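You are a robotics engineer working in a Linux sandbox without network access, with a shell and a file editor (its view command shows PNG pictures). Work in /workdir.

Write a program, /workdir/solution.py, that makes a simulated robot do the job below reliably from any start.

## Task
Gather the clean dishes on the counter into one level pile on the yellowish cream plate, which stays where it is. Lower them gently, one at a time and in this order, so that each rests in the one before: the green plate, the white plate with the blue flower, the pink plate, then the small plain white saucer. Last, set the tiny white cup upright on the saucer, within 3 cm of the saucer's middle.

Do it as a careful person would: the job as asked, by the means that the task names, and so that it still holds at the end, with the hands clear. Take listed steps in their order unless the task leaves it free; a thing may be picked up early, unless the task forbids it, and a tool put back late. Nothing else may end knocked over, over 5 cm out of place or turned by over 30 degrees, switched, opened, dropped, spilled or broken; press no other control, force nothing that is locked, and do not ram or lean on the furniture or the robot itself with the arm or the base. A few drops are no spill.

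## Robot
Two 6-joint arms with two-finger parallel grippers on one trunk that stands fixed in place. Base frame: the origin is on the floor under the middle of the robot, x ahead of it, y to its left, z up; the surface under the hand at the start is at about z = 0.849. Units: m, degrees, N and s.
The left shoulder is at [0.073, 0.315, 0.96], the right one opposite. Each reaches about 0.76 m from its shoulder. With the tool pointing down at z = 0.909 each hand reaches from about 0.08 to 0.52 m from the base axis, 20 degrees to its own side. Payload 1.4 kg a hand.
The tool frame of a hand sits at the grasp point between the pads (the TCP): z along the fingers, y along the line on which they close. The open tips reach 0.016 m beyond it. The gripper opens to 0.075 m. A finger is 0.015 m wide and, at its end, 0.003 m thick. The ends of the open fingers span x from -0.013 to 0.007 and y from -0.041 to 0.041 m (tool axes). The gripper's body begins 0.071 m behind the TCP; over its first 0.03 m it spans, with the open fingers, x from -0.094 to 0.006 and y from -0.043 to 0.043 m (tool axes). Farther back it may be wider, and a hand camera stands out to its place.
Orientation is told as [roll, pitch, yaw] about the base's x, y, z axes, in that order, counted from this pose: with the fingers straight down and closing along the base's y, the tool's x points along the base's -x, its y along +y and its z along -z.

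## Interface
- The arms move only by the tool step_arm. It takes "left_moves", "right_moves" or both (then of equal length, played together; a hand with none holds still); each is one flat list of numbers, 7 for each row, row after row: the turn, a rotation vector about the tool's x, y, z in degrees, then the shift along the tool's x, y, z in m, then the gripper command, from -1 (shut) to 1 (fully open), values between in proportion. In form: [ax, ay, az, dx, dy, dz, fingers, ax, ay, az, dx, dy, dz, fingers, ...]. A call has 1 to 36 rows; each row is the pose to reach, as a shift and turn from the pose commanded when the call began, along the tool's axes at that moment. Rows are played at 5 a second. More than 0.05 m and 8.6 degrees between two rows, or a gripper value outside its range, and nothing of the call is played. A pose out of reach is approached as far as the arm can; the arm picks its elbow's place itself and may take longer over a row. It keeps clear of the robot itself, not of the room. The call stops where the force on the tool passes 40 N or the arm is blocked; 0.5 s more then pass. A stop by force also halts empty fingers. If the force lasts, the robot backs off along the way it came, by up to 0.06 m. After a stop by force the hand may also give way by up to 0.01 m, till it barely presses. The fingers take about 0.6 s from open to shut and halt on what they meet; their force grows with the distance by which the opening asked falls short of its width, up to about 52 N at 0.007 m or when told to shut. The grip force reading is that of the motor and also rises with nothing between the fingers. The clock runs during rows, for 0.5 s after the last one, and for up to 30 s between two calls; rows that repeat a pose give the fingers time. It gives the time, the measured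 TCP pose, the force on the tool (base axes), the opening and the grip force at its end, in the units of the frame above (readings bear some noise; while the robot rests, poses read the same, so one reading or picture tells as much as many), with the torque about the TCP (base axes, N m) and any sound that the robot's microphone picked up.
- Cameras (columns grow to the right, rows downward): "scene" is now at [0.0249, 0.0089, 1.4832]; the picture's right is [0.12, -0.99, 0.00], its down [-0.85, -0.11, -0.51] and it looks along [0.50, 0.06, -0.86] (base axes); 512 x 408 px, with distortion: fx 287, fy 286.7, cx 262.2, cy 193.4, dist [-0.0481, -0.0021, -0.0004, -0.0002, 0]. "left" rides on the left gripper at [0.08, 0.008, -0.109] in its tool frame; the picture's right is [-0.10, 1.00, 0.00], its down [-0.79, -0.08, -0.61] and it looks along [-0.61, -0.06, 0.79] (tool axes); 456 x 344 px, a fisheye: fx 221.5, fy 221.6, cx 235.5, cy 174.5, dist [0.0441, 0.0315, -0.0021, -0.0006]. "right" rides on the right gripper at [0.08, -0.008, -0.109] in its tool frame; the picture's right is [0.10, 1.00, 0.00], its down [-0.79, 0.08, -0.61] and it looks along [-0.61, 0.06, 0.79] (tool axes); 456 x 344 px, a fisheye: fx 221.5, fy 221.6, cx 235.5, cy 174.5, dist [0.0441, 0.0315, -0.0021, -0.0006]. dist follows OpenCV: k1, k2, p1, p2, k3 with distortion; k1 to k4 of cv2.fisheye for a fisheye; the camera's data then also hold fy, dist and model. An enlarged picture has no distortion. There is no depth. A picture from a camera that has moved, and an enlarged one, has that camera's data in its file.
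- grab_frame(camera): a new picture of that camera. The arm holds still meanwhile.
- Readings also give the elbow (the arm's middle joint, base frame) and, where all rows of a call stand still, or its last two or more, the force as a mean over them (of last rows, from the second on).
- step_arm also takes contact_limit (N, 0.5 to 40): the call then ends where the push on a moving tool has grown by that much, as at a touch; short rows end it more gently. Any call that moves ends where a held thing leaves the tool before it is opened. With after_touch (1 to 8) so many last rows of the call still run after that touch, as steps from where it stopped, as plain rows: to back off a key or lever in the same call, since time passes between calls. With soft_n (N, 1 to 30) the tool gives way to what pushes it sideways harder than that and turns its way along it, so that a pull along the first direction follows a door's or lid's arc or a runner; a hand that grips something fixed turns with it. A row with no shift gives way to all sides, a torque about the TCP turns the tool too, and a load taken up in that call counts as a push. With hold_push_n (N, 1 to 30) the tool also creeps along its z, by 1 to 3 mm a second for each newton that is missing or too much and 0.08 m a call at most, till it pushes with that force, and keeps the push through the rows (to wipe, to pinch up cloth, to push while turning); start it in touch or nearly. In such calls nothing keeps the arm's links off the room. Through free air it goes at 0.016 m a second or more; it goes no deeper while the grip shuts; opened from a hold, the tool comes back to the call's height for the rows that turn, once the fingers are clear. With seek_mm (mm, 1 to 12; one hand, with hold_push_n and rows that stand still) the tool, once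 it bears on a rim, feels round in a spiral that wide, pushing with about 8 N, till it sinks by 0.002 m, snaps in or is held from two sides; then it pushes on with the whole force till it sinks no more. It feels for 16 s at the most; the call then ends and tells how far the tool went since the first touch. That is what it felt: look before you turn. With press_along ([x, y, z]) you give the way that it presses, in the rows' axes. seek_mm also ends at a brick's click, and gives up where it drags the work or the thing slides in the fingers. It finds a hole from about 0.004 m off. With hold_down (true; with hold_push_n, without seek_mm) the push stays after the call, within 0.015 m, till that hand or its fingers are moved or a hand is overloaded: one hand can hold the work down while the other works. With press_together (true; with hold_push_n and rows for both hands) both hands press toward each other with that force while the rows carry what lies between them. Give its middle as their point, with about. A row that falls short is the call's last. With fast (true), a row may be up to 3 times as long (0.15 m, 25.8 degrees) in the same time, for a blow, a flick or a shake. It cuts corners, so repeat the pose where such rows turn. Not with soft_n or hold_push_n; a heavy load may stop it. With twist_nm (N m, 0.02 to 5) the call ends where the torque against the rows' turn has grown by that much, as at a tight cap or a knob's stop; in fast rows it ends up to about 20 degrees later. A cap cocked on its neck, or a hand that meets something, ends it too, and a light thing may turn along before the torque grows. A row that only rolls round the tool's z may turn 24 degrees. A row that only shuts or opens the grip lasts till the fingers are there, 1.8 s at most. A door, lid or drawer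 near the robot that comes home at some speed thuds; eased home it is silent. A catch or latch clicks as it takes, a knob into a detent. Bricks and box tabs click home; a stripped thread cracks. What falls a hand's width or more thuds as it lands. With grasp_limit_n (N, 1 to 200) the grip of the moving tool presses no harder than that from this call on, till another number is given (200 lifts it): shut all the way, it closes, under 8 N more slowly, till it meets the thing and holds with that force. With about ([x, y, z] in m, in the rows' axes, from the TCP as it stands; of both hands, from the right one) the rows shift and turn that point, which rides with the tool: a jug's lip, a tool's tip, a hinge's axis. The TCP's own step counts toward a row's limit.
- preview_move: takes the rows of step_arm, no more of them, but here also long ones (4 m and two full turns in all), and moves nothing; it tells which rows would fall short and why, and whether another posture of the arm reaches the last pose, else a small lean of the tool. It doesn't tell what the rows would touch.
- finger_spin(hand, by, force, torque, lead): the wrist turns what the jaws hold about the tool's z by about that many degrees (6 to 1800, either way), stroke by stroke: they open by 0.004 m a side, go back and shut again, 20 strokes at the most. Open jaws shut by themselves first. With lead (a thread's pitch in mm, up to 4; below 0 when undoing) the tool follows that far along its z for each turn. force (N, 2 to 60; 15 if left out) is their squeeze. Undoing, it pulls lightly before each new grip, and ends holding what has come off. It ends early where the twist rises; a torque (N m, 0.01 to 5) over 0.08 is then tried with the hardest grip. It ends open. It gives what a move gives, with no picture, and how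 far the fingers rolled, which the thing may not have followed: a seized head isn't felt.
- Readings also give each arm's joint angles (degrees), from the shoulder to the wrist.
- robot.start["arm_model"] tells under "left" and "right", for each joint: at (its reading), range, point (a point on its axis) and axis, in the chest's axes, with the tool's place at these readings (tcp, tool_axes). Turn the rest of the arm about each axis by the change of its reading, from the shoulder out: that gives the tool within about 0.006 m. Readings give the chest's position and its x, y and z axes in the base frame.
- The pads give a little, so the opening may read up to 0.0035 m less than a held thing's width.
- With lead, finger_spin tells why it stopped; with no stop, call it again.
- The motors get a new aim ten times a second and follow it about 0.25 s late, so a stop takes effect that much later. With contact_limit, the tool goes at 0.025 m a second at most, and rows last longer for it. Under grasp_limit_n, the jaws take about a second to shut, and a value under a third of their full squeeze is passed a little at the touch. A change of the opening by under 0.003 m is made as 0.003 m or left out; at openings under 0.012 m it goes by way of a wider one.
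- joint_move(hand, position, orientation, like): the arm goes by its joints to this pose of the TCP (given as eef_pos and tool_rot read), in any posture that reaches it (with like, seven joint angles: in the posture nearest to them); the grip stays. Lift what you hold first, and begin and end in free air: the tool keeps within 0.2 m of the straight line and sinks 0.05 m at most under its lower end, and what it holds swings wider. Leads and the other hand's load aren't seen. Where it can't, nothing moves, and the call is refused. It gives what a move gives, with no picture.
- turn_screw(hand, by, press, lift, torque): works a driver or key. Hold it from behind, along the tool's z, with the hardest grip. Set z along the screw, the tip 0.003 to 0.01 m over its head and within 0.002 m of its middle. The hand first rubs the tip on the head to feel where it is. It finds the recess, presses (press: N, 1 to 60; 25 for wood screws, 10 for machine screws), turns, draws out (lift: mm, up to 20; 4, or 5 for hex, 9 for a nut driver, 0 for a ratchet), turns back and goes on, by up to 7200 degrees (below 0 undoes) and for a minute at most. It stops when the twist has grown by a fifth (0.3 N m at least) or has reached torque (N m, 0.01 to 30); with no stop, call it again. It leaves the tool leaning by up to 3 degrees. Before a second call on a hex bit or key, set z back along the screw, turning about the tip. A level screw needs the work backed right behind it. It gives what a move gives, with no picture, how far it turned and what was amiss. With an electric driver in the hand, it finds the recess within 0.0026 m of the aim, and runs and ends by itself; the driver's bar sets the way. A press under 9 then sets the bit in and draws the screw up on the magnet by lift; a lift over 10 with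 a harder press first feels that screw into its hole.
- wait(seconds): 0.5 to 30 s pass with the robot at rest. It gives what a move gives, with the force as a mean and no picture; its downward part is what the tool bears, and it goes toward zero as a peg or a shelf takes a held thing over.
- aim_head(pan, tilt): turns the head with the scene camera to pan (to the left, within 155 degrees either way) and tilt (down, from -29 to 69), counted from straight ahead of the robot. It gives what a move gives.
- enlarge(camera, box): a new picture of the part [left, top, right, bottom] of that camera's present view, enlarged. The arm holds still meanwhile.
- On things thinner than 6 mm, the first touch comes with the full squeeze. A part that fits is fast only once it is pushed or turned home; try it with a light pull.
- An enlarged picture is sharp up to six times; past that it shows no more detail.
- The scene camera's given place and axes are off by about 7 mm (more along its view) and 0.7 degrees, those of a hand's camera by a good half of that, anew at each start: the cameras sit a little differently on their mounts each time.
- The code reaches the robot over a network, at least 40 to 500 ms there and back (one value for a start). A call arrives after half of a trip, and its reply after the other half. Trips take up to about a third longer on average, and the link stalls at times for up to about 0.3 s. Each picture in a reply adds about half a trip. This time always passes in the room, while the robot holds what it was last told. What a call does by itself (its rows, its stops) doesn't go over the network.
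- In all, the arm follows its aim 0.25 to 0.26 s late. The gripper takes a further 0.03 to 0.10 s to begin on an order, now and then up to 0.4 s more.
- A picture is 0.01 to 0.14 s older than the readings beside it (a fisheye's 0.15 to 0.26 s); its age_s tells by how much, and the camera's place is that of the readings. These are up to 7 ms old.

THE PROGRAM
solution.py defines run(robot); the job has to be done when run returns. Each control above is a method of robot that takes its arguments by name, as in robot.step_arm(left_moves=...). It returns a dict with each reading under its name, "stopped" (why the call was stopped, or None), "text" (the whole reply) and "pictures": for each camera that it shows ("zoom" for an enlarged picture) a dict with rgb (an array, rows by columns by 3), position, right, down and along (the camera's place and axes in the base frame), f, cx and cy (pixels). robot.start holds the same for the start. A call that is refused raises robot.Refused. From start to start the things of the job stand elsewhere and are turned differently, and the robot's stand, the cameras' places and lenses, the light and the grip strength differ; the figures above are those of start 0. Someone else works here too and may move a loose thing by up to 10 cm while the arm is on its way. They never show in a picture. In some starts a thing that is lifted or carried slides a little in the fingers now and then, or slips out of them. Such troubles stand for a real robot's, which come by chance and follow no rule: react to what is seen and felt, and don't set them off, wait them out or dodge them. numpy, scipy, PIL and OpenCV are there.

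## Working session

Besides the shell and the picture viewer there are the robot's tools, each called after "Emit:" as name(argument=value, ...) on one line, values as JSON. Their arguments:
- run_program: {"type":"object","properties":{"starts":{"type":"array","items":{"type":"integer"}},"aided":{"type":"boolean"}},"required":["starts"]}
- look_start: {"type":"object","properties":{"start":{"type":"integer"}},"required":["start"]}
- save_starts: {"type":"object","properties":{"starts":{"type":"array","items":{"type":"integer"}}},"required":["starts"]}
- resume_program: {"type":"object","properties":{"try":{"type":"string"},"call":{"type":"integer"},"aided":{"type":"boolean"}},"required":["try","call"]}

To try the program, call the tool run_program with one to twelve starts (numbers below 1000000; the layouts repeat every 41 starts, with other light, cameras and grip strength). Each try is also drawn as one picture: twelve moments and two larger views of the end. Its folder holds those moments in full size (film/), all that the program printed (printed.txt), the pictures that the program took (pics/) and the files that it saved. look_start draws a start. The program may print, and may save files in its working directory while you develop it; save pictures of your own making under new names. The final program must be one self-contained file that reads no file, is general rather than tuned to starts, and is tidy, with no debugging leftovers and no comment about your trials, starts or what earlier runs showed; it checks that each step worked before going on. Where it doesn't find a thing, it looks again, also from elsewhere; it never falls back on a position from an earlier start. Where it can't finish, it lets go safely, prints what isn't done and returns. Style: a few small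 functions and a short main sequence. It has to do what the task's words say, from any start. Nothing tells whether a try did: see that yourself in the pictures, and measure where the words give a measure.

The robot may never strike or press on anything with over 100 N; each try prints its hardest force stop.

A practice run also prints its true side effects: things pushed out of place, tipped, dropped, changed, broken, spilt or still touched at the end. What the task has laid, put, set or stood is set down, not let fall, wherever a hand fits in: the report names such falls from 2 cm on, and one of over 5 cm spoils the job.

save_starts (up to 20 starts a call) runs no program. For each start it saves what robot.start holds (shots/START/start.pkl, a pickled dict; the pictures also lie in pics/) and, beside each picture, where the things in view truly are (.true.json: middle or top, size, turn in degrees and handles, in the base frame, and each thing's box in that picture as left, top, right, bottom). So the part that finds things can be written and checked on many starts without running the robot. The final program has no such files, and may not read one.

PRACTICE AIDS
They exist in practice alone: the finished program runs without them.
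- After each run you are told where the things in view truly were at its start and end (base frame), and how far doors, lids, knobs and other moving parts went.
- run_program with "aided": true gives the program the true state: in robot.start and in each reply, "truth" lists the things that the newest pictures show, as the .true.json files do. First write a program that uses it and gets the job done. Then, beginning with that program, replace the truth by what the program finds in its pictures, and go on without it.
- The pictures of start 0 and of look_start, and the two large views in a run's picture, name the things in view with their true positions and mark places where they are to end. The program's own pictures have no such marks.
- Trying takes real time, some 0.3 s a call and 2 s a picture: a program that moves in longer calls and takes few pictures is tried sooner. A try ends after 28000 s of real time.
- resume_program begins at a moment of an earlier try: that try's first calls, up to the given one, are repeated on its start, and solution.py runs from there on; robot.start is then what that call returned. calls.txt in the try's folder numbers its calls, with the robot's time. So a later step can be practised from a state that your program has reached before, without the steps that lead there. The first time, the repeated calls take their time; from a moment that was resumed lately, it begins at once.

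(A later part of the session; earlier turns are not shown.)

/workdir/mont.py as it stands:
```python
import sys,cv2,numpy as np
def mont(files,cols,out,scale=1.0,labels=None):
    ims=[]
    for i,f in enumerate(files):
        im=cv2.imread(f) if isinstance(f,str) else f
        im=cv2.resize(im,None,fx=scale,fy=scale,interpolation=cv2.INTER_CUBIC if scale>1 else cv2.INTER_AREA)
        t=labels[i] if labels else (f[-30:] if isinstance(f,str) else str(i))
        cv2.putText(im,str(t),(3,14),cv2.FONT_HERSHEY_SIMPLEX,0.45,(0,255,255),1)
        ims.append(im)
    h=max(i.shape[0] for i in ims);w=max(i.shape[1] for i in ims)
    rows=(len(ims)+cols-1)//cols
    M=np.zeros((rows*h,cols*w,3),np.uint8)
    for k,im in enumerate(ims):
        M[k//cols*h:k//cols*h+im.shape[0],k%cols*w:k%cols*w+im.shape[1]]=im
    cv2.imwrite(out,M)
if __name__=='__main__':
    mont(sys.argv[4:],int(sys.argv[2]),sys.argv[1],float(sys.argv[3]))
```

```bash
cd /workdir; cat > kin0.py <<'E'
import pickle,numpy as np
from scipy.spatial.transform import Rotation as Rot
def fk(m,q):
    R=np.eye(3);t=np.zeros(3);pts=[];ax=[]
    for p,a,q0,qi in zip(m['point'],m['axis'],m['at'],q):
        p=np.array(p);a=np.array(a)
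        pts.append(R@p+t);ax.append(R@a)
        if np.linalg.norm(a)<.5: continue
        Ri=Rot.from_rotvec(a/np.linalg.norm(a)*np.radians(qi-q0)).as_matrix()
        t=R@(p-Ri@p)+t;R=R@Ri
    return R@np.array(m['tcp'])+t,R@np.array(m['tool_axes']).T,np.array(pts),np.array(ax)
if __name__=='__main__':
  np.set_printoptions(precision=4,suppress=True,linewidth=160)
  for s in (0,2,22,34):
    d=pickle.load(open(f'shots/{s}/start.pkl','rb'))
    for h in ('left','right'):
        p,R,pts,ax=fk(d['arm_model'][h],[0,0,0,0,0,90,0])
        print(s,h,p,R.round(3).ravel())
        if s==0: print(np.c_[pts,ax])
E
python3 kin0.py
```

```text
0 left [0.0641 0.3    0.7494] [ 1.  0. -0. -0.  1.  0.  0. -0.  1.]
[[ 0.06    0.3    -0.0409  0.      0.     -1.    ]
 [ 0.08    0.3     0.      0.      1.      0.    ]
 [ 0.08    0.3     0.      0.      0.      0.    ]
 [ 0.08    0.2999  0.264   0.      1.      0.    ]
 [ 0.0201  0.3     0.5091  0.      1.      0.    ]
 [-0.0194  0.3     0.5831 -1.      0.     -0.0001]
 [ 0.0201  0.3     0.6183  0.     -0.     -1.    ]]
0 right [ 0.064  -0.3     0.7493] [ 1.  0. -0. -0.  1. -0.  0.  0.  1.]
[[ 0.06   -0.3    -0.0409  0.      0.      1.    ]
 [ 0.08   -0.3     0.      0.0001  1.      0.    ]
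 [ 0.08   -0.3     0.      0.      0.      0.    ]
 [ 0.08   -0.2999  0.264   0.0001  1.     -0.    ]
 [ 0.02   -0.2999  0.509   0.0001  1.     -0.    ]
 [-0.0195 -0.3     0.5829  1.     -0.0001  0.0001]
 [ 0.0199 -0.3     0.6183 -0.0001 -0.0001  1.    ]]
2 left [0.0639 0.3    0.7493] [ 1. -0. -0.  0.  1. -0.  0.  0.  1.]
2 right [ 0.0641 -0.3     0.7493] [ 1. -0.  0.  0.  1. -0. -0.  0.  1.]
22 left [0.0641 0.3    0.7492] [ 1. -0.  0.  0.  1. -0. -0.  0.  1.]
22 right [ 0.0641 -0.3     0.7492] [ 1. -0.  0.  0.  1.  0. -0. -0.  1.]
34 left [0.064  0.3    0.7492] [ 1.  0. -0. -0.  1. -0.  0.  0.  1.]
34 right [ 0.0639 -0.3     0.7494] [ 1. -0. -0.  0.  1.  0. -0. -0.  1.]
```

```bash
cd /workdir; cat > kin.py <<'E'
import numpy as np
from scipy.spatial.transform import Rotation as Rot
SIDE={'left':1,'right':-1}
LIM=np.array([[-148,173],[-88,118],[2,175],[-88,88],[2,178],[-118,118]],float)
def ik(hand,p,R):
    w=p-R@np.array([0.044,0,0.1664])-np.array([0.06,0.3*SIDE[hand],0.96])
    q1=np.arctan2(w[1],w[0])
    M=Rot.from_euler('z',-q1).as_matrix()@R
    q234,q5,q6=Rot.from_matrix(M).as_euler('YXZ')
    r=np.hypot(w[0],w[1])-0.02-0.0738*np.sin(q234); h=w[2]-0.0738*np.cos(q234)
    a,b=0.264,np.hypot(0.06,0.245); d=np.hypot(r,h)
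    c=(d*d-a*a-b*b)/(2*a*b)
    if abs(c)>1: return None,d
    bend=np.arccos(c)
    q2=np.arctan2(r,h)-np.arctan2(b*np.sin(bend),a+b*np.cos(bend))
    q3=bend+np.arctan2(0.06,0.245)
    q4=(q234-q2-q3+np.pi)%(2*np.pi)-np.pi
    m=-SIDE[hand]
    return np.degrees([m*q1,q2,q3,q4,m*q5+np.pi/2,m*q6]),d
def margin(hand,p,R):
    q,d=ik(hand,p,R)
    if q is None: return -99
    return min((q-LIM[:,0]).min(),(LIM[:,1]-q).min(),(q[2]-13.8)/2)
def rimR(psi,phi,s):
    psi,phi=np.radians([psi,phi])
    z=np.array([np.cos(phi)*np.cos(psi),np.cos(phi)*np.sin(psi),-np.sin(phi)])
    x=s*np.array([-np.sin(psi),np.cos(psi),0])
    return np.c_[x,np.cross(z,x),z]
E
cat > feas.py <<'E'
from kin import *
import pickle,json,sys
R0=np.diag([-1.,1,-1])
d=pickle.load(open('shots/0/start.pkl','rb'))
for h in SIDE:
    print(ik(h,np.array(d[h+'_eef_pos']),Rot.from_euler('xyz',d[h+'_tool_rot'],degrees=True).as_matrix()@R0),d[h+'_joint angles'])
phi=float(sys.argv[1])
def rng(h,c,r,z,phi,s):
    ok=[psi for psi in range(-175,180,5) if margin(h,np.array([c[0]-r*np.cos(np.radians(psi)),c[1]-r*np.sin(np.radians(psi)),z]),rimR(psi,phi,s))>5]
    out=[];
    for a in ok:
        if out and a-out[-1][1]==5: out[-1][1]=a
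        else: out.append([a,a])
    return ','.join('%d:%d'%tuple(o) for o in out) or '-'
for s in (0,2,7,10,11,17,22,29,30,34):
    t=json.load(open(f'shots/{s}/pics/000_scene.true.json'))['things']
    print(s)
    for n,k,hs,r in (('green',0,['left'],.09),('cream',1,['left','right'],.09),('white',2,['right'],.09),('pink',3,['right'],.09),('saucer',4,['left'],.065),('cup',5,['left','right'],.022)):
        for h in hs: print('   ',n,h,t[k]['centre'][:2],[rng(h,t[k]['centre'],r,0.868,phi,sd) for sd in (1,-1)])
E
python3 feas.py 30
```

```text
(array([-47.65419854,  26.22689942,  92.49620506,  59.83370235,
        90.64592925, -47.45578864]), np.float64(0.3991702582570047)) [-47.6, 26.2, 0.0, 92.5, 59.9, 90.7, -47.5]
(array([  0.33381396,   7.8381859 , 118.42460389,  53.33907283,
        89.59814601,  -0.2661861 ]), np.float64(0.31560447978626693)) [0.3, 7.9, 0.0, 118.3, 53.4, 89.6, -0.3]
0
    green left [0.425, 0.537] ['10:105', '-35:55']
    cream left [0.432, 0.204] ['0:60', '-85:-25']
    cream right [0.432, 0.204] ['25:105', '5:80']
    white right [0.499, -0.057] ['5:95', '-35:55']
    pink right [0.478, -0.288] ['-20:-20,5:75', '-70:0,20:25']
    saucer left [0.68, 0.337] ['-25:55', '-45:30']
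    cup left [0.675, 0.131] ['-45:30', '-60:15']
    cup right [0.675, 0.131] ['5:40', '30:65']
2
    green left [0.458, 0.503] ['5:95', '-45:50']
    cream left [0.489, 0.208] ['-35:60', '-80:10']
    cream right [0.489, 0.208] ['20:95', '5:75']
    white right [0.484, -0.05] ['5:95', '-35:55']
    pink right [0.529, -0.296] ['-25:70', '-70:25']
    saucer left [0.694, 0.43] ['-15:60', '-35:40']
    cup left [0.792, 0.035] ['-', '-']
    cup right [0.792, 0.035] ['-', '-']
7
    green left [0.485, 0.383] ['-10:80', '-60:35']
    cream left [0.389, 0.135] ['-10:45', '-100:-40']
    cream right [0.389, 0.135] ['30:115', '-10:80']
    white right [0.462, -0.176] ['-5:0,15:90', '-55:20,35:40']
    pink right [0.484, -0.431] ['-40:55', '-85:5']
    saucer left [0.706, 0.25] ['-35:40', '-50:25']
    cup left [0.693, -0.025] ['-60:-5', '-50:5']
    cup right [0.693, -0.025] ['-10:55', '-5:55']
10
    green left [0.408, 0.581] ['15:110', '-30:60']
    cream left [0.449, 0.284] ['10:70', '-75:-15']
    cream right [0.449, 0.284] ['30:95', '20:85']
    white right [0.513, -0.006] ['10:95', '-30:60']
    pink right [0.43, -0.257] ['20:80', '-65:-10']
    saucer left [0.692, 0.441] ['-15:60', '-35:40']
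    cup left [0.786, 0.15] ['-45:0', '-25:20']
    cup right [0.786, 0.15] ['-', '-']
11
    green left [0.571, 0.354] ['-20:70', '-60:30']
    cream left [0.416, 0.077] ['-55:-50,-30:40', '-105:-30,-15:-10']
    cream right [0.416, 0.077] ['20:110', '-20:70']
    white right [0.391, -0.165] ['40:95', '-50:5']
    pink right [0.496, -0.42] ['-40:55', '-85:5']
    saucer left [0.752, 0.13] ['-45:20', '-45:15']
    cup left [0.625, -0.168] ['-70:-25', '-55:-10']
    cup right [0.625, -0.168] ['-15:70', '-45:45']
17
    green left [0.617, 0.413] ['-15:70', '-45:35']
    cream left [0.458, 0.094] ['-50:40', '-95:-5']
    cream right [0.458, 0.094] ['20:105', '-15:70']
    white right [0.527, -0.139] ['-5:85', '-45:45']
    pink right [0.45, -0.434] ['-40:-40,-15:50', '-90:-25']
    saucer left [0.736, 0.162] ['-40:25', '-50:20']
    cup left [0.793, -0.047] ['-', '-']
    cup right [0.793, -0.047] ['-', '-']
22
    green left [0.42, 0.22] ['5:60', '-85:-30']
    cream left [0.431, -0.027] ['-65:25', '-110:-15']
    cream right [0.431, -0.027] ['15:105', '-30:60']
    white right [0.459, -0.273] ['10:75', '-70:-5']
    pink right [0.403, -0.512] ['-25:40', '-105:-40']
    saucer left [0.699, 0.134] ['-45:30', '-60:15']
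    cup left [0.732, -0.172] ['-', '-']
    cup right [0.732, -0.172] ['-20:45', '-20:40']
29
    green left [0.459, 0.301] ['10:70', '-70:-10']
    cream left [0.46, -0.05] ['-65:20', '-105:-15']
    cream right [0.46, -0.05] ['10:100', '-35:55']
    white right [0.478, -0.293] ['-20:-20,0:70', '-70:0,20:20']
    pink right [0.405, -0.567] ['-60:30', '-110:-15']
    saucer left [0.725, 0.098] ['-45:20', '-55:15']
    cup left [0.76, -0.2] ['-', '-']
    cup right [0.76, -0.2] ['-25:35', '-15:40']
30
    green left [0.543, 0.371] ['-15:75', '-60:30']
    cream left [0.515, 0.143] ['-45:50', '-85:5']
    cream right [0.515, 0.143] ['15:95', '-5:70']
    white right [0.512, -0.109] ['0:90', '-45:45']
    pink right [0.521, -0.344] ['-30:65', '-75:20']
    saucer left [0.838, 0.251] ['-35:10', '-15:25']
    cup left [0.674, -0.003] ['-60:5', '-60:5']
    cup right [0.674, -0.003] ['-5:60', '-5:55']
34
    green left [0.489, 0.581] ['10:100', '-30:60']
    cream left [0.459, 0.316] ['10:75', '-70:-5']
    cream right [0.459, 0.316] ['30:90', '25:85']
    white right [0.538, 0.091] ['10:90', '-10:65']
    pink right [0.404, -0.149] ['40:95', '-50:10']
    saucer left [0.756, 0.432] ['-20:45', '-25:40']
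    cup left [0.745, 0.163] ['-45:15', '-40:20']
    cup right [0.745, 0.163] ['-', '-']
```

```bash
cd /workdir; cat > explib.py <<'E'
import pickle,time
R0=np.diag([-1.,1,-1])
np.set_printoptions(precision=4,suppress=True,linewidth=160)
LOG=[]
class Arm:
    def __init__(s,robot,hand):
        s.robot,s.hand=robot,hand; s.read(robot.start); s.cp,s.cR=s.p.copy(),s.R.copy(); s.grip=1
    def read(s,r):
        s.r=r; s.p=np.array(r[s.hand+'_eef_pos']); s.R=Rot.from_euler('xyz',r[s.hand+'_tool_rot'],degrees=True).as_matrix()@R0
    def rows(s,p,R,grip,step=0.03,turn=6,hold=1):
        d=s.cR.T@(p-s.cp); w=Rot.from_matrix(s.cR.T@R).as_rotvec(degrees=True)
        n=int(max(1,np.ceil(np.linalg.norm(d)/step),np.ceil(np.linalg.norm(w)/turn)))
        n=min(n,36-hold)
        return [float(v) for i in list(range(1,n+1))+[n]*hold for v in (*(w*i/n),*(d*i/n),grip)]
    def go(s,p,R=None,grip=None,step=0.03,turn=6,hold=1,tag='',**kw):
        p=np.array(p,float); R=s.cR if R is None else R; s.grip=s.grip if grip is None else grip
        r=s.robot.step_arm(**{s.hand+'_moves':s.rows(p,R,s.grip,step,turn,hold)},**kw)
        s.read(r); s.cp,s.cR=p,R
        s.show(tag)
        if r['stopped']: s.cp,s.cR=s.p.copy(),s.R.copy()
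        return r
    def jump(s,p,R,tag='jump'):
        r=s.robot.joint_move(hand=s.hand,position=[float(v) for v in p],orientation=[float(v) for v in Rot.from_matrix(R@R0).as_euler('xyz',degrees=True)])
        s.read(r); s.cp,s.cR=np.array(p,float),R; s.show(tag); return r
    def show(s,tag):
        r=s.r
        print(tag,s.hand,'t',r['time'],'p',s.p,'err',((s.p-s.cp)*1000).round(1),Rot.from_matrix(s.R@s.cR.T).as_rotvec(degrees=True).round(1),'F',r[s.hand+'_wrist_force'],'w',r[s.hand+'_grip_width'],r[s.hand+'_finger_force'],'q',r[s.hand+'_joint angles'],r['stopped'] or '',list(r.get('pictures',{})))
def keep(tag,r):
    LOG.append((tag,dict(r))); return r
def dump():
    pickle.dump(LOG,open('log.pkl','wb'))
E
cat > e1.py <<'E'
def run(robot):
    L,R=Arm(robot,'left'),Arm(robot,'right')
    keep('start',robot.start)
    r=R.go(R.p+[0,0,0.15],tag='up'); print(r['text']); print(r.keys())
    L.go(L.p+[0,0,0.15],tag='up')
    R.go([0.25,-0.45,1.05],tag='park')
    r=keep('scene',robot.grab_frame(camera='scene')); print(r['text']); print(r.keys())
    T=r['truth']; print(T)
    T=T['things'] if isinstance(T,dict) else T
    for b in ([42,120,132,200],[160,132,250,212],[265,122,355,202],[150,75,215,128],[225,90,272,128]):
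        r=keep('zoom',robot.enlarge(camera='scene',box=b))
    print(r['text'],{k:(v.shape if k=='rgb' else v) for k,v in r['pictures']['zoom'].items()})
    c=np.array([0.499,-0.057,0.872])
    for psi,phi,back,up in ((40,30,0.06,0.05),(40,30,0.04,0.01),(40,15,0.05,0.03)):
        M=rimR(psi,phi,1); u=np.array([np.cos(np.radians(psi)),np.sin(np.radians(psi)),0])
        p=c-(0.1+back)*u+[0,0,up]
        print(ik('right',p,M))
        if up==0.05: R.jump(p+[0,0,0.1],M)
        R.go(p,M,tag='view')
        keep('hand',robot.grab_frame(camera='right'))
        keep('scene',robot.grab_frame(camera='scene'))
    r=keep('zoom',robot.enlarge(camera='right',box=[128,100,328,250]))
    print(r['text'],{k:(v.shape if k=='rgb' else v) for k,v in r['pictures']['zoom'].items()})
    L.go([0.3,0.55,1.05],tag='l')
    for c,psi in ((np.array([0.68,0.337,0.874]),-5),(np.array([0.675,0.131,0.873]),-15)):
        M=rimR(psi,25,1); u=np.array([np.cos(np.radians(psi)),np.sin(np.radians(psi)),0])
        p=c-(0.10 if psi==-5 else 0.05)*u+[0,0,0.02]
        L.jump(p+[0,0,0.12],M)
        L.go(p,M,tag='view')
        keep('hand',robot.grab_frame(camera='left'))
        keep('zoom',robot.enlarge(camera='left',box=[128,100,328,250]))
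        L.go(p+[0,0,0.12],M)
    dump()
E
cat kin.py explib.py e1.py > solution.py
```

```text
(no output)
```

Emit:
run_program(starts=[0], aided=true)

```text
start 0: the program ran to its end; ended at 25 s after 31 calls; force stops 1, the hardest at 40 N; side effects: plate is still touched; picture: runs/003_start0/film.png
truly, at the start (base frame, m): melamine plate middle [0.425, 0.537, 0.861], turned 153.0 degrees; melamine plate middle [0.432, 0.204, 0.861], turned 114.0 degrees; melamine plate middle [0.499, -0.057, 0.861], turned -173.0 degrees; melamine plate middle [0.478, -0.288, 0.861], turned 1.0 degrees; lime saucer middle [0.68, 0.337, 0.861], turned 51.0 degrees; custard cup middle [0.675, 0.131, 0.861], turned -172.0 degrees; hot water pot switch middle [0.605, -0.492, 0.879], turned to -10.0 degrees (shut -10.0, open 10.0)
truly, at the end (base frame, m): melamine plate middle [0.431, 0.206, 0.861], turned 112.0 degrees; melamine plate middle [0.499, -0.057, 0.861], turned -173.0 degrees; melamine plate middle [0.485, -0.291, 0.882], turned -6.0 degrees; lime saucer middle [0.68, 0.337, 0.861], turned 51.0 degrees; custard cup middle [0.675, 0.131, 0.861], turned -172.0 degrees; hot water pot switch middle [0.605, -0.492, 0.879], turned to -10.0 degrees (shut -10.0, open 10.0)
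truly, parts that move: hot water pot switch turns from -10 (shut) to 10 (open) degrees: -10 at the start, -10 to -10 on the way, -10 at the end
78,  58.8921,  69.6112]), np.float64(0.1782310635927694))
jump right t 7.4 p [ 0.3794 -0.1625  1.0222] err [ 3.  -2.7  0.2] [-0.4 -0.1 -0.7] F [2.7, -0.7, 2.1] w 0.075 0.1 q [3.1, -19.7, 0.0, 137.0, 8.5, 59.5, 69.4]  []
view right t 9.1 p [ 0.3804 -0.159   0.9266] err [4.  0.8 4.6] [-0.2 -0.6 -0.2] F [-0.2, -0.4, 2.3] w 0.075 0.1 q [3.7, -6.2, 0.0, 152.6, -21.2, 59.4, 69.8]  []
(array([  6.0988,   8.0636, 153.7554, -36.9964,  61.1161,  71.4276]), np.float64(0.1769325392431456))
view right t 11.0 p [ 0.3953 -0.1509  0.9046] err [ 3.5 -3.9 22.6] [ 0.9 -3.   0.1] F [-0.2, -0.7, 0.5] w 0.0747 0.1 q [4.9, 3.9, 0.0, 153.5, -35.5, 59.6, 71.2] stopped in row 3 (right hand): the force on the tool passed its limit at 40 N (the readings are from after the stop); the commanded pose is now the measured one []
(array([  2.3881,  16.7326, 162.4397, -70.4842,  53.8775,  78.7229]), np.float64(0.13981170466017256))
view right t 12.8 p [ 0.3873 -0.1527  0.9079] err [3.2 0.7 5.9] [-0.7 -1.9  0.1] F [-0.5, 1.2, 3.0] w 0.0747 0.1 q [2.7, 15.8, 0.0, 162.1, -70.5, 54.3, 77.9]  []
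2.07 times; it has an f, cx and cy of its own {'position': array([ 0.2525, -0.1598,  0.9239]), 'right': array([0.1023, 0.2523, 0.9623]), 'down': array([ 0.0633, -0.967 ,  0.2468]), 'along': array([ 0.9927,  0.0356, -0.1149]), 'f': 458.9, 'cx': 247.1, 'cy': 226.7, 'age_s': 0.16, 'rgb': (456, 456, 3)}
l left t 14.6 p [0.2952 0.5583 1.0178] err [ -4.8   8.3 -32.2] [ 0.3 -0.4  0. ] F [2.4, 2.9, 1.1] w 0.075 0.0 q [-42.5, 23.9, 0.0, 66.7, 87.5, 90.7, -42.3]  []
jump left t 16.0 p [0.5825 0.3468 1.0127] err [ 2.1  1.1 -1.3] [-0.4  0.2  0.2] F [2.4, -0.2, -0.6] w 0.075 0.1 q [-2.5, 11.5, 0.0, 116.5, -12.6, 83.3, -92.7]  []
view left t 17.9 p [0.5844 0.346  0.9053] err [ 4.   0.3 11.3] [-0.3 -1.6  0.1] F [-1.1, 0.6, 5.8] w 0.075 0.0 q [-2.4, 27.1, 0.0, 127.1, -40.6, 83.2, -92.7]  []
 left t 20.1 p [0.5792 0.3475 1.0046] err [-1.2  1.8 -9.4] [-0.3  0.7  0.2] F [-0.1, -0.6, -3.5] w 0.075 0.0 q [-2.6, 11.5, 0.0, 117.9, -13.6, 83.1, -92.9]  []
jump left t 21.3 p [0.6236 0.1403 1.0161] err [-3.1 -3.6  3.1] [-0.3 -0.2 -0.7] F [-4.4, 2.0, 1.0] w 0.075 0.1 q [21.6, 24.9, 0.0, 97.9, -8.1, 95.2, -87.3]  []
view left t 22.9 p [0.6288 0.1412 0.9028] err [ 2.1 -2.7  9.8] [-0.4 -0.6 -0.3] F [0.2, 0.1, 2.4] w 0.075 0.0 q [21.4, 38.3, 0.0, 106.4, -30.2, 95.5, -87.3]  []
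 left t 25.0 p [0.6256 0.1428 1.003 ] err [ -1.1  -1.1 -10. ] [ 0.2  0.8 -0.3] F [0.1, -0.5, -2.6] w 0.075 0.1 q [21.4, 26.3, 0.0, 98.1, -8.6, 95.5, -87.3]  []
```

```bash
cd /workdir; ls -R runs/003_start0 | head -80; head -c 5000 runs/003_start0/printed.txt
```

```text
runs/003_start0:
calls.txt
film
film.png
log.pkl
pics
printed.txt
solution.py

runs/003_start0/film:
00_0s.png
01_5s.png
02_5s.png
03_10s.png
04_11s.png
05_11s.png
06_13s.png
07_13s.png
08_18s.png
09_23s.png
10_23s.png
11_25s.png

runs/003_start0/pics:
000_left.json
000_left.png
000_right.json
000_right.png
000_scene.json
000_scene.png
004_scene.json
004_scene.png
005_zoom.json
005_zoom.png
006_zoom.json
006_zoom.png
007_zoom.json
007_zoom.png
008_zoom.json
008_zoom.png
009_zoom.json
009_zoom.png
012_right.json
012_right.png
013_scene.json
013_scene.png
015_right.json
015_right.png
016_scene.json
016_scene.png
018_right.json
018_right.png
019_scene.json
019_scene.png
020_zoom.json
020_zoom.png
024_left.json
024_left.png
025_zoom.json
025_zoom.png
030_left.json
030_left.png
031_zoom.json
031_zoom.png
up right t 2.0 p [ 0.3051 -0.2982  1.0335] err [-1.6 -0.6 -1. ] [0. 0. 0.] F [-2.8, 0.2, -4.7] w 0.075 0.0 q [0.2, 4.4, 0.0, 87.7, 87.4, 89.6, -0.4]  []
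time: 2.0
left_eef_pos: [0.275, 0.5866, 0.8913]
left_tool_rot: [1.5, -0.5, 0.1]
left_wrist_force: [-0.4, -0.1, -0.5]
left_ft_torque: [0.02, 0.01, 0.02]
left_grip_width: 0.075
left_finger_force: 0.0
left_joint angles: [-47.6, 26.2, 0.0, 92.5, 59.9, 90.7, -47.5]
left_elbow: [0.152, 0.401, 1.1969]
right_eef_pos: [0.3051, -0.2982, 1.0335]
right_tool_rot: [0.4, -0.4, 0.6]
right_wrist_force: [-2.8, 0.2, -4.7]
right_ft_torque: [0.01, -0.06, 0.0]
right_grip_width: 0.075
right_finger_force: 0.0
right_joint angles: [0.2, 4.4, 0.0, 87.7, 87.4, 89.6, -0.4]
right_elbow: [0.0999, -0.2999, 1.223]
right joints allow a turn about the tool's z of: [120.0, -120.0]
chest position: [0.0001, 0.0, 0.96]
chest axes: [[1.0, 0.0, 0.0], [0.0, 1.0, 0.0], [0.0, 0.0, 1.0]]
head pan, tilt: [7.1, 59.4]
dict_keys(['stopped', 'text', 'time', 'left_eef_pos', 'left_tool_rot', 'left_wrist_force', 'left_ft_torque', 'left_grip_width', 'left_finger_force', 'left_joint angles', 'left_elbow', 'right_eef_pos', 'right_tool_rot', 'right_wrist_force', 'right_ft_torque', 'right_grip_width', 'right_finger_force', 'right_joint angles', 'right_elbow', "right joints allow a turn about the tool's z of", 'chest position', 'chest axes', 'head pan, tilt', 'truth', 'pictures'])
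up left t 3.7 p [0.2763 0.5866 1.0151] err [  1.4  -0.1 -26.1] [ 0.4 -0.3  0. ] F [-1.5, -0.9, -0.6] w 0.075 0.0 q [-47.5, 25.5, 0.0, 65.1, 87.5, 90.7, -47.2]  []
park right t 4.7 p [ 0.2922 -0.3417  1.036 ] err [ 42.2 108.3 -14. ] [-0.2 -0.4 -0.1] F [2.6, 0.1, 1.8] w 0.075 0.1 q [-8.7, 2.1, 0.0, 89.5, 87.6, 89.7, -9.2]  []
taken
dict_keys(['stopped', 'text', 'taken', 'truth', 'pictures'])
[{'name': 'melamine plate', 'centre': [0.425, 0.537, 0.861], 'size': [0.2, 0.19, 0.023], 'yaw': 153.0, 'tilt': 0, 'foot_top_z': [0.849, 0.872]}, {'name': 'melamine plate', 'centre': [0.432, 0.204, 0.861], 'size': [0.2, 0.19, 0.023], 'yaw': 114.0, 'tilt': 0, 'foot_top_z': [0.849, 0.872]}, {'name': 'melamine plate', 'centre': [0.499, -0.057, 0.861], 'size': [0.2, 0.19, 0.023], 'yaw': -173.0, 'tilt': 0, 'foot_top_z': [0.849, 0.872]}, {'name': 'melamine plate', 'centre': [0.478, -0.288, 0.861], 'size': [0.2, 0.19, 0.023], 'yaw': 1.0, 'tilt': 0, 'foot_top_z': [0.849, 0.872]}, {'name': 'lime saucer', 'centre': [0.68, 0.337, 0.861], 'size': [0.15, 0.146, 0.025], 'yaw': 51.0, 'tilt': 0, 'foot_top_z': [0.849, 0.874]}, {'name': 'custard cup', 'centre': [0.675, 0.131, 0.861], 'size': [0.052, 0.052, 0.023], 'yaw': -172.0, 'tilt': 0, 'foot_top_z': [0.849, 0.873]}, {'name': 'hot water pot switch', 'centre': [0.605, -0.492, 0.879], 'handles': [[0.601, -0.492, 0.88]], 'moves': 'turns', 'axis': [0.0, -1.0, 0.0], 'pivot': [0.606, -0.492, 0.879], 'now': -10.0, 'shut_open': [-10.0, 10.0]}, {'name': 'water jug', 'centre': [0.461, -0.714, 0.934], 'size': [0.162, 0.109, 0.17], 'yaw': 140.0, 'tilt': 0, 'foot_top_z': [0.849, 1.019]}]
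10.61 times; it has an f, cx and cy of its own {'position': array([0.0249, 0.0089, 1.4832]), 'right': array([ 0.124 , -0.9923,  0.    ]), 'down': array([-0.8544, -0.1067, -0.5086]), 'along': array([ 0.5046,  0.063 , -0.861 ]), 'f': 3044.6, 'cx': 402.5, 'cy': 1105.3, 'age_s': 0.048, 'rgb': (410, 512, 3)}
(array([  3.3748,  -5.9891, 153.4478, -21.7278,  58.8921,  69.6112]), np.float64(0.1782310635927694))
jump right t 7.4 p [ 0.3794 -0.1625  1.0222] err [ 3.  -2.7  0.2] [-0.4 -0.1 -0.7] F [2.7, -0.7, 2.1] w 0.075 0.1 q [3.1, -19.7, 0.0, 137.0, 8.5, 59.5, 69.4]  []
view right t 9.1 p [ 0.3804 -0.159   0.9266] err [4.  0.8 4.6] [-0.2 -0.6 -0.2] F [-0.2, -0.4, 2.3] w 0.075 0.1 q [3.7, -6.2, 0.0, 152.6, -21.2, 59.4, 69.8]  []
(array([  6.0988,   8.0636, 153.7554, -36.9964,  61.1161,  71.4276]), np.float64(0.1769325392431456))
view right t 11.0 p [ 0.3953 -0.1509  0.9046] err [ 3.5 -3.9 22.6] [ 0.9 -3.   0.1] F [-0.2, -0.7, 0.5] w 0.0747 0.1 q [4.9, 3.9, 0.0, 153.5, -35.5, 59.6, 71.2] stopped in row 3 (right hand): the force on the tool passed its limit at 40 N (the readings are from after the stop); the commanded pose is now the measured one []
(array([  2.3881,  16.7326, 162.4397, -70.4842,  53.8775,  78.7229]), np.float64(0.13981170466017256))
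view right t 12.8 p [ 0.3873 -0.1527  0.9079] err [3.2 0.7 5.9] [-0.7 -1.9  0.1] F [-0.5, 1.2, 3.0] w 0.0747 0.1 q [2.7, 15.8, 0.0, 162.1, -70.5, 54.3, 77.9]  []
2.07 times; it has an f, cx and cy of its own {'position': array([ 0.2525, -0.1598,  0.9239]), 'right': array([0.1023, 0.2523, 0.9623]), 'down': array([ 0.0633, -0.967 ,  0.2468]), 'along': array([ 0.9927,  0.0356, -0.1149]), 'f': 458.9, 'cx': 247.1, 'cy': 226.7, 'age_s': 0.16, 'rgb': (456, 456, 3)}
l left t 14.6 p [0.2952 0.5583 1.0178] err [ -4.8   8.3 -32.2] [ 0.3 -0.4  0. ] F [2.4, 2.9, 1.1] w 0.075 0.0 q [-42.5, 23.9, 0.0, 66.7, 87.5, 90.7, -42.3]  []
jump left t 16.0 p [0.5825 0.3468 1.0127] err [ 2.1  1.1 -1.3] [-0.4  0.2  0.2] F [2.4, -0.2, -0.6]
```

View /workdir/runs/003_start0/film.png

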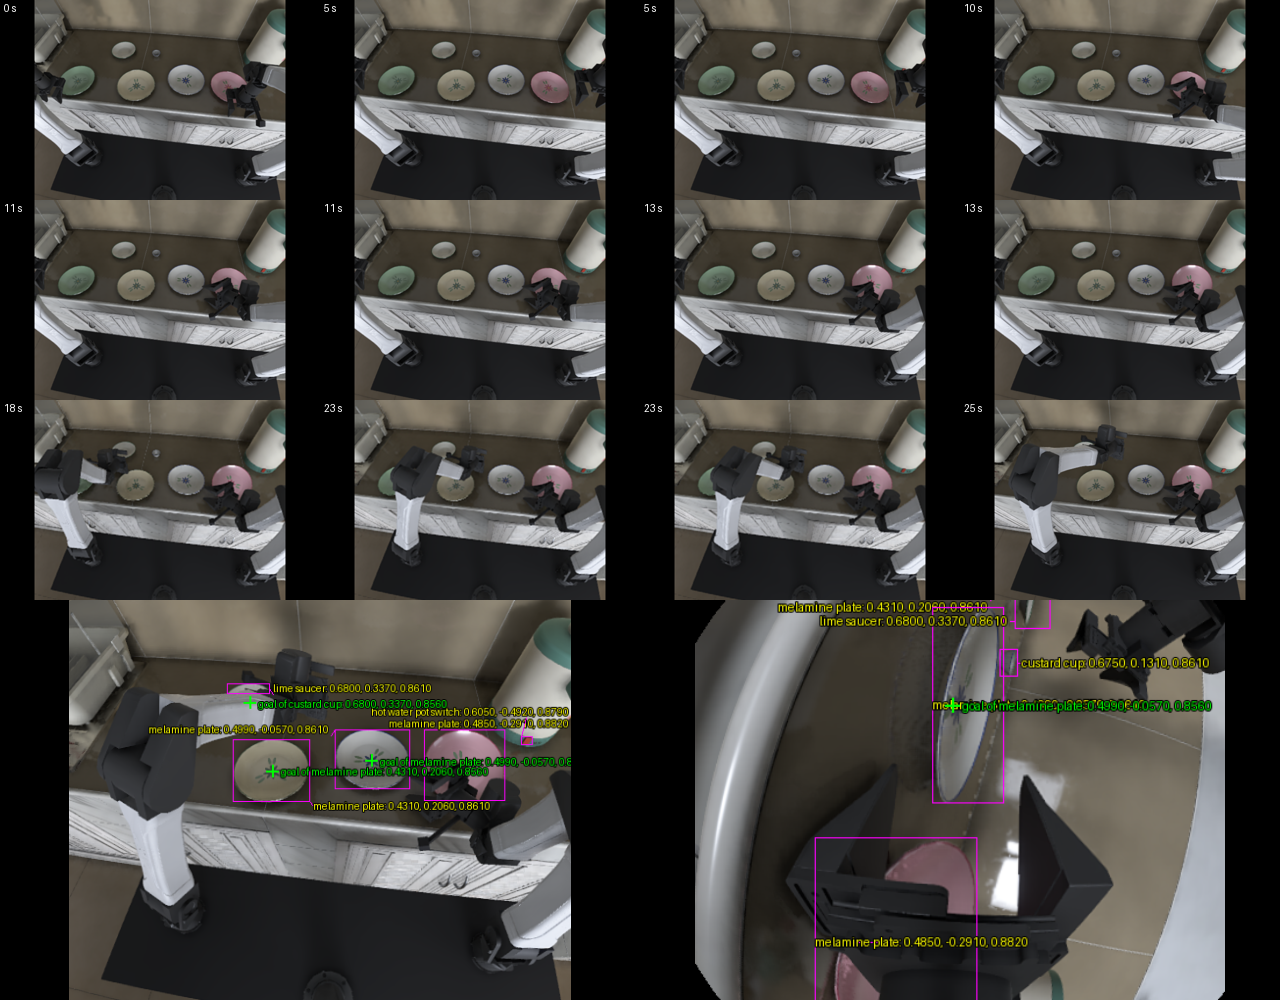

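```bash
cd /workdir; P=runs/003_start0/pics; python3 mont.py v/a.png 3 1.0 $P/00{5,6,7,8,9}_zoom.png $P/013_scene.png; python3 mont.py v/b.png 3 1.1 $P/012_right.png $P/015_right.png $P/018_right.png $P/024_left.png $P/030_left.png $P/020_zoom.png $P/025_zoom.png $P/031_zoom.png
```

```text
(no output)
```

View /workdir/v/a.png

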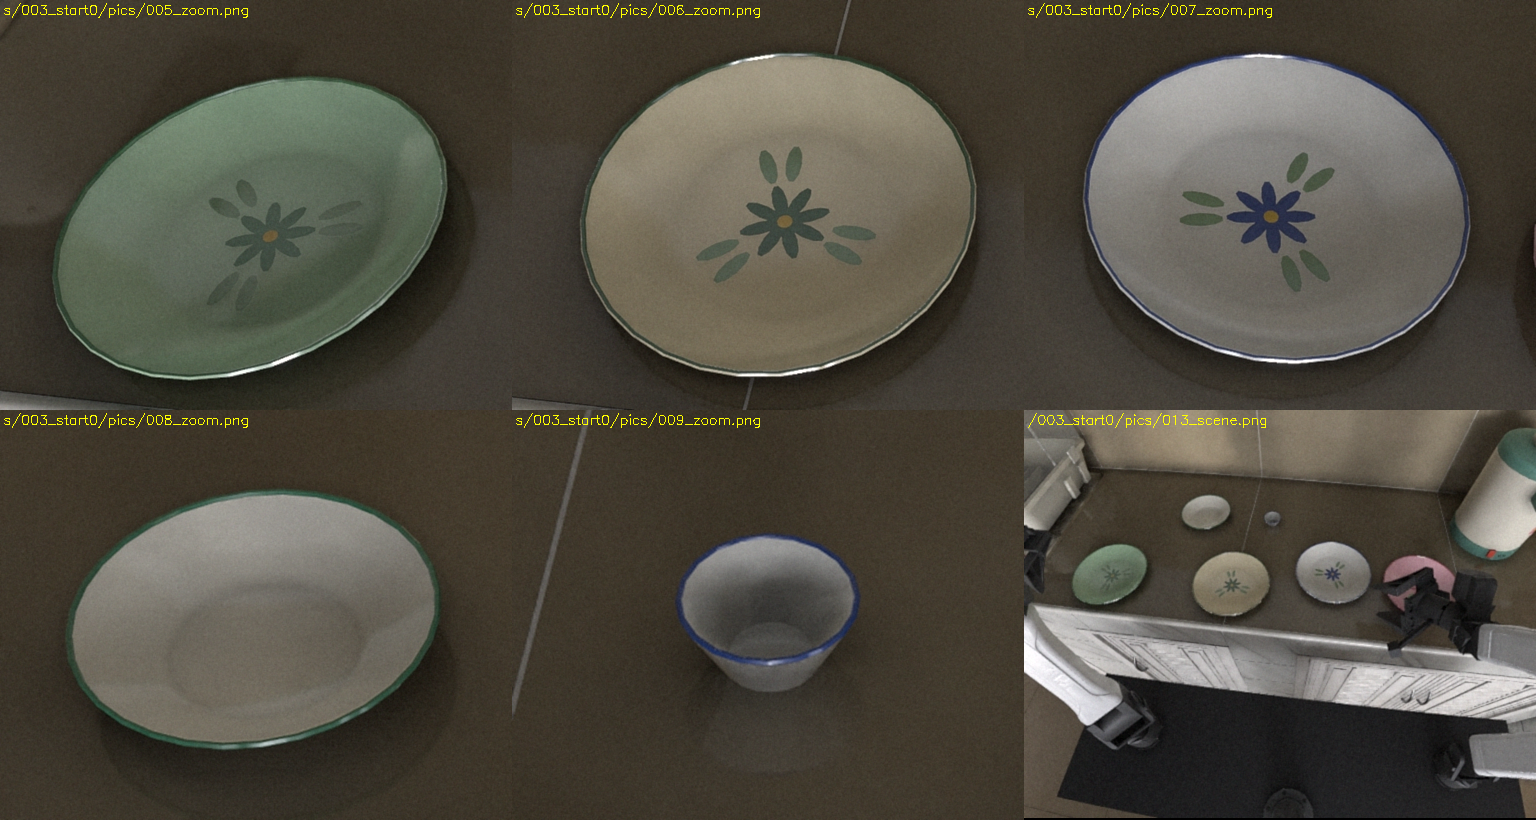

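View /workdir/v/b.png

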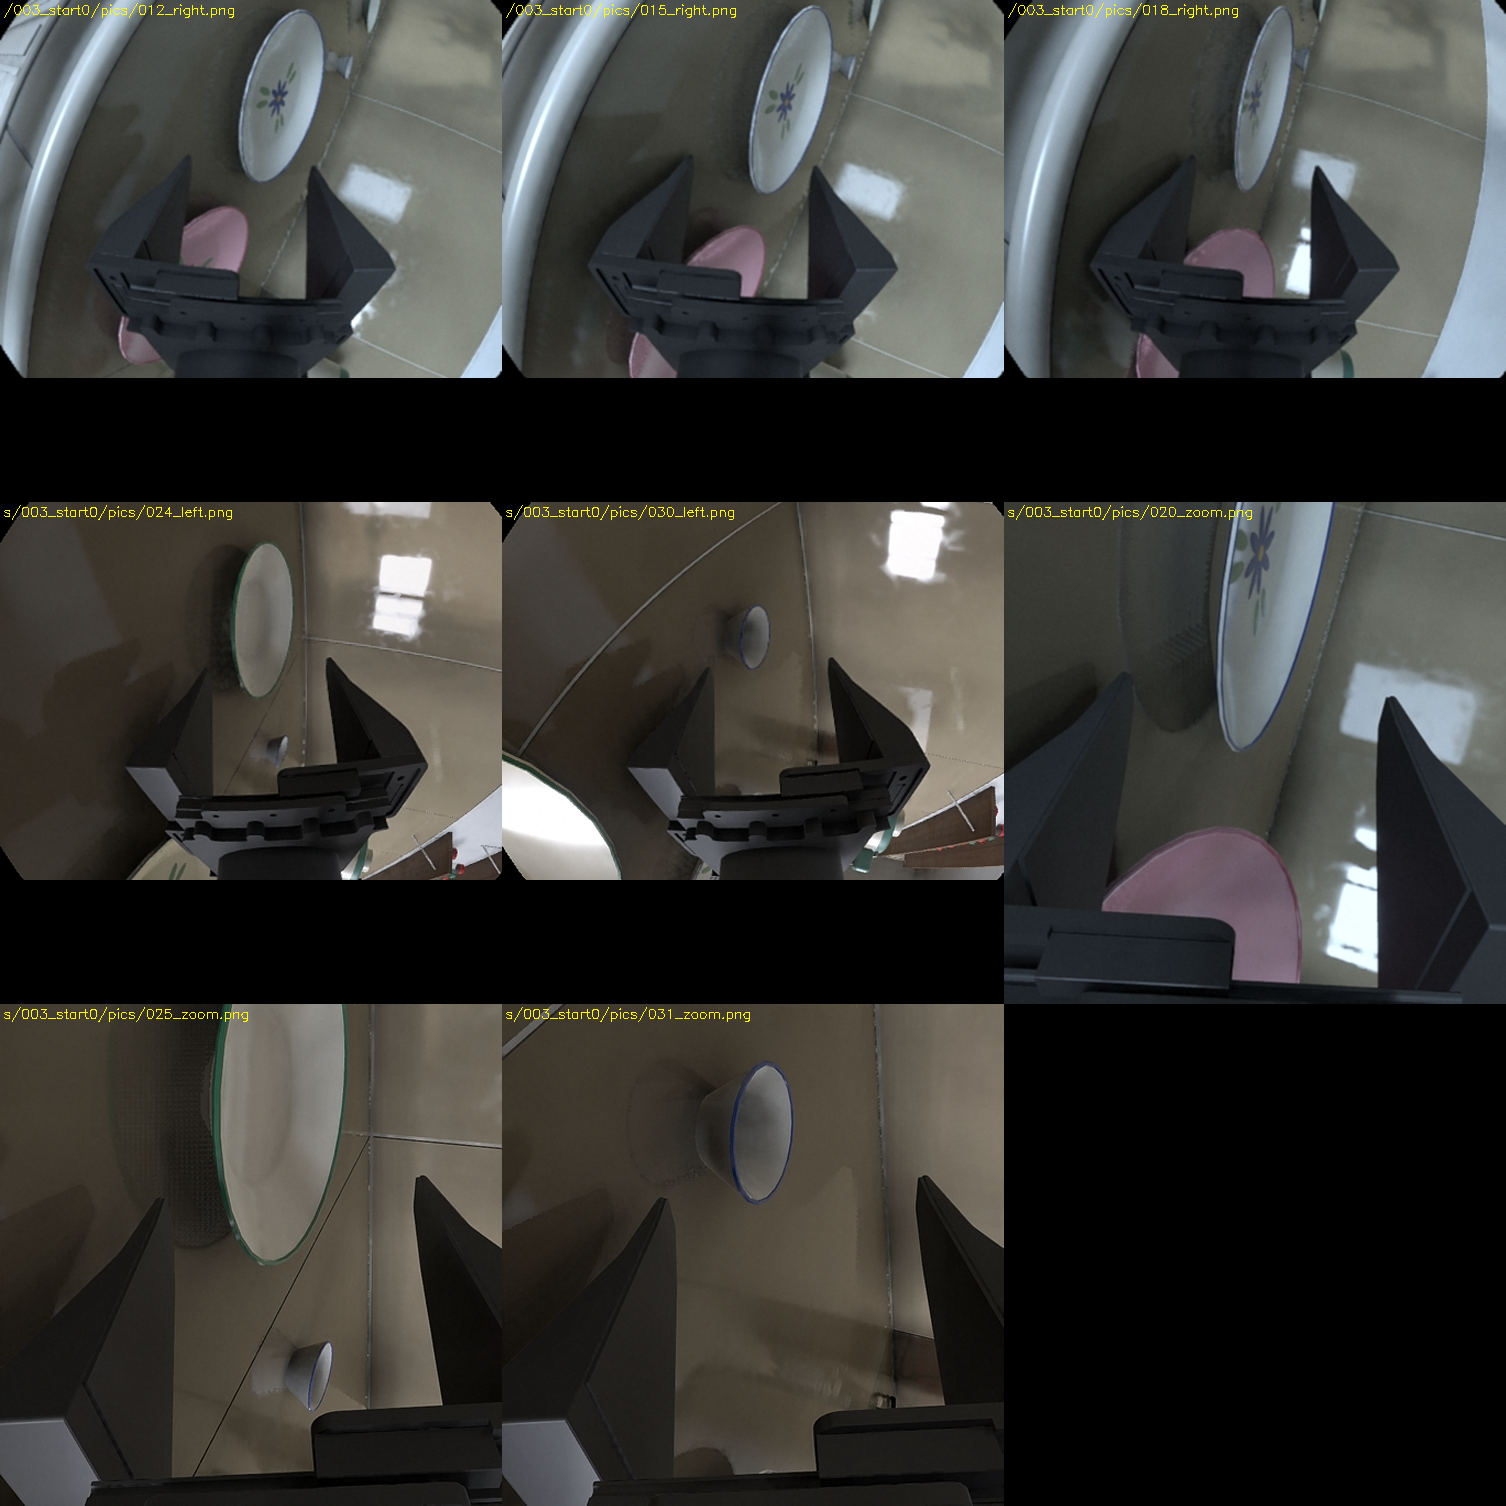

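```bash
cd /workdir
cat > vis0.py <<'E'
import numpy as np,cv2
from scipy.spatial.transform import Rotation as Rot
from scipy.optimize import least_squares
from scipy.ndimage import map_coordinates,gaussian_filter
def axes(c): 
    u,_,v=np.linalg.svd(np.array([c['right'],c['down'],c['along']],float)); return u@v
def project(c,X):
    P=(np.asarray(X)-c['position'])@axes(c).T
    x,y,z=P[...,0],P[...,1],P[...,2]
    k=c.get('dist')
    if c.get('model')=='fisheye':
        r=np.hypot(x,y)+1e-12; t=np.arctan2(r,z); t2=t*t
        s=t*(1+t2*(k[0]+t2*(k[1]+t2*(k[2]+t2*k[3]))))/r; x,y=x*s,y*s
    else:
        x,y=x/z,y/z
        if k is not None:
            r2=x*x+y*y; s=1+r2*(k[0]+r2*(k[1]+r2*k[4]))
            x,y=x*s+2*k[2]*x*y+k[3]*(r2+2*x*x),y*s+k[2]*(r2+2*y*y)+2*k[3]*x*y
    return np.stack([c['f']*x+c['cx'],c.get('fy',c['f'])*y+c['cy']],-1)
def rays(c,uv):
    uv=np.asarray(uv,float).reshape(-1,1,2)
    K=np.array([[c['f'],0,c['cx']],[0,c.get('fy',c['f']),c['cy']],[0,0,1]])
    if c.get('model')=='fisheye': n=cv2.fisheye.undistortPoints(uv,K,np.array(c['dist'],float))
    else: n=cv2.undistortPoints(uv,K,np.array(c.get('dist',[0]*5),float))
    d=np.c_[n.reshape(-1,2),np.ones(len(n))]@axes(c)
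    return d/np.linalg.norm(d,axis=1)[:,None]
def onplane(c,uv,z):
    d=rays(c,uv); return c['position']+d*((z-c['position'][2])/d[:,2])[:,None]
E
python3 - <<'E'
from vis0 import *
import pickle
np.set_printoptions(precision=4,suppress=True,linewidth=160)
L=pickle.load(open('runs/003_start0/log.pkl','rb'))
for i,(t,r) in enumerate(L): print(i,t,list(r['pictures']))
# top views
ims=[]
for i,(cx,cy,R) in zip(range(2,7),[(.425,.537,.12),(.432,.204,.12),(.499,-.057,.12),(.68,.337,.09),(.675,.131,.045)]):
    c=L[i][1]['pictures']['zoom']
    g=(c['rgb'].astype(float).max(2)); 
    m=(gaussian_filter(g,1)>85).astype(np.uint8)
    from scipy.ndimage import binary_fill_holes,label
    m=binary_fill_holes(m); lab,n=label(m); m=(lab==lab[200,256]).astype(np.uint8)
    cn=max(cv2.findContours(m,cv2.RETR_EXTERNAL,cv2.CHAIN_APPROX_NONE)[0],key=len)[:,0]
    P=onplane(c,cn,0.872)
    print(cv2.fitEllipse((P[:,:2]*1000).astype(np.float32)))
    s=np.linspace(R,-R,500); X,Y=np.meshgrid(s,s,indexing='ij')
    uv=project(c,np.stack([X+P[:,0].mean(),Y+P[:,1].mean(),0*X+.872],-1)).astype(np.float32)
    ims.append(cv2.remap(c['rgb'][...,::-1],uv[...,0],uv[...,1],cv2.INTER_CUBIC))
from mont import mont
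mont([np.clip(i*1.5,0,255).astype(np.uint8) for i in ims],3,'v/a.png')
# finger corners
c=L[0][1]['pictures']['left']
c=dict(c,position=np.array([.08,.008,-.109]),right=[-.1,1,0],down=[-.79,-.08,-.61],along=[-.61,-.06,.79])
for uv in ([115,242],[388,239],[187,151],[299,143],[163,242],[338,237]):
    d=rays(c,[uv])[0]
    print(uv,[ (c['position']+d*(z-c['position'][2])/d[2]) for z in (.016,-.05,-.06,-.07)])
E
```

```text
0 start ['scene', 'right', 'left']
1 scene ['scene']
2 zoom ['zoom']
3 zoom ['zoom']
4 zoom ['zoom']
5 zoom ['zoom']
6 zoom ['zoom']
7 hand ['right']
8 scene ['scene']
9 hand ['right']
10 scene ['scene']
11 hand ['right']
12 scene ['scene']
13 zoom ['zoom']
14 hand ['left']
15 zoom ['zoom']
16 hand ['left']
17 zoom ['zoom']
((421.3470458984375, 538.9054565429688), (195.86297607421875, 199.32106018066406), 125.63240814208984)
((430.1634826660156, 203.9302215576172), (195.87994384765625, 199.0794677734375), 117.46846771240234)
((499.1759033203125, -57.69182586669922), (196.58596801757812, 200.65220642089844), 95.28031921386719)
((681.420654296875, 340.4316711425781), (145.25454711914062, 149.072021484375), 113.2342300415039)
((674.019287109375, 127.05146026611328), (161.28819274902344, 190.82089233398438), 86.74237060546875)
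[115, 242] [array([-0.0951, -0.1411,  0.016 ]), array([-0.0027, -0.0624, -0.05  ]), array([ 0.0114, -0.0504, -0.06  ]), array([ 0.0254, -0.0385, -0.07  ])]
[388, 239] [array([-0.127 ,  0.1639,  0.016 ]), array([-0.0177,  0.0816, -0.05  ]), array([-0.0011,  0.0691, -0.06  ]), array([ 0.0154,  0.0566, -0.07  ])]
[187, 151] [array([ 0.007 , -0.0319,  0.016 ]), array([ 0.0455, -0.0108, -0.05  ]), array([ 0.0514, -0.0076, -0.06  ]), array([ 0.0572, -0.0044, -0.07  ])]
[299, 143] [array([0.0059, 0.0428, 0.016 ]), array([ 0.045 ,  0.0244, -0.05  ]), array([ 0.051 ,  0.0216, -0.06  ]), array([ 0.0569,  0.0189, -0.07  ])]
[163, 242] [array([-0.0941, -0.0827,  0.016 ]), array([-0.0022, -0.0348, -0.05  ]), array([ 0.0117, -0.0276, -0.06  ]), array([ 0.0257, -0.0203, -0.07  ])]
[338, 237] [array([-0.1067,  0.0945,  0.016 ]), array([-0.0081,  0.0488, -0.05  ]), array([ 0.0068,  0.0419, -0.06  ]), array([ 0.0218,  0.035 , -0.07  ])]
```

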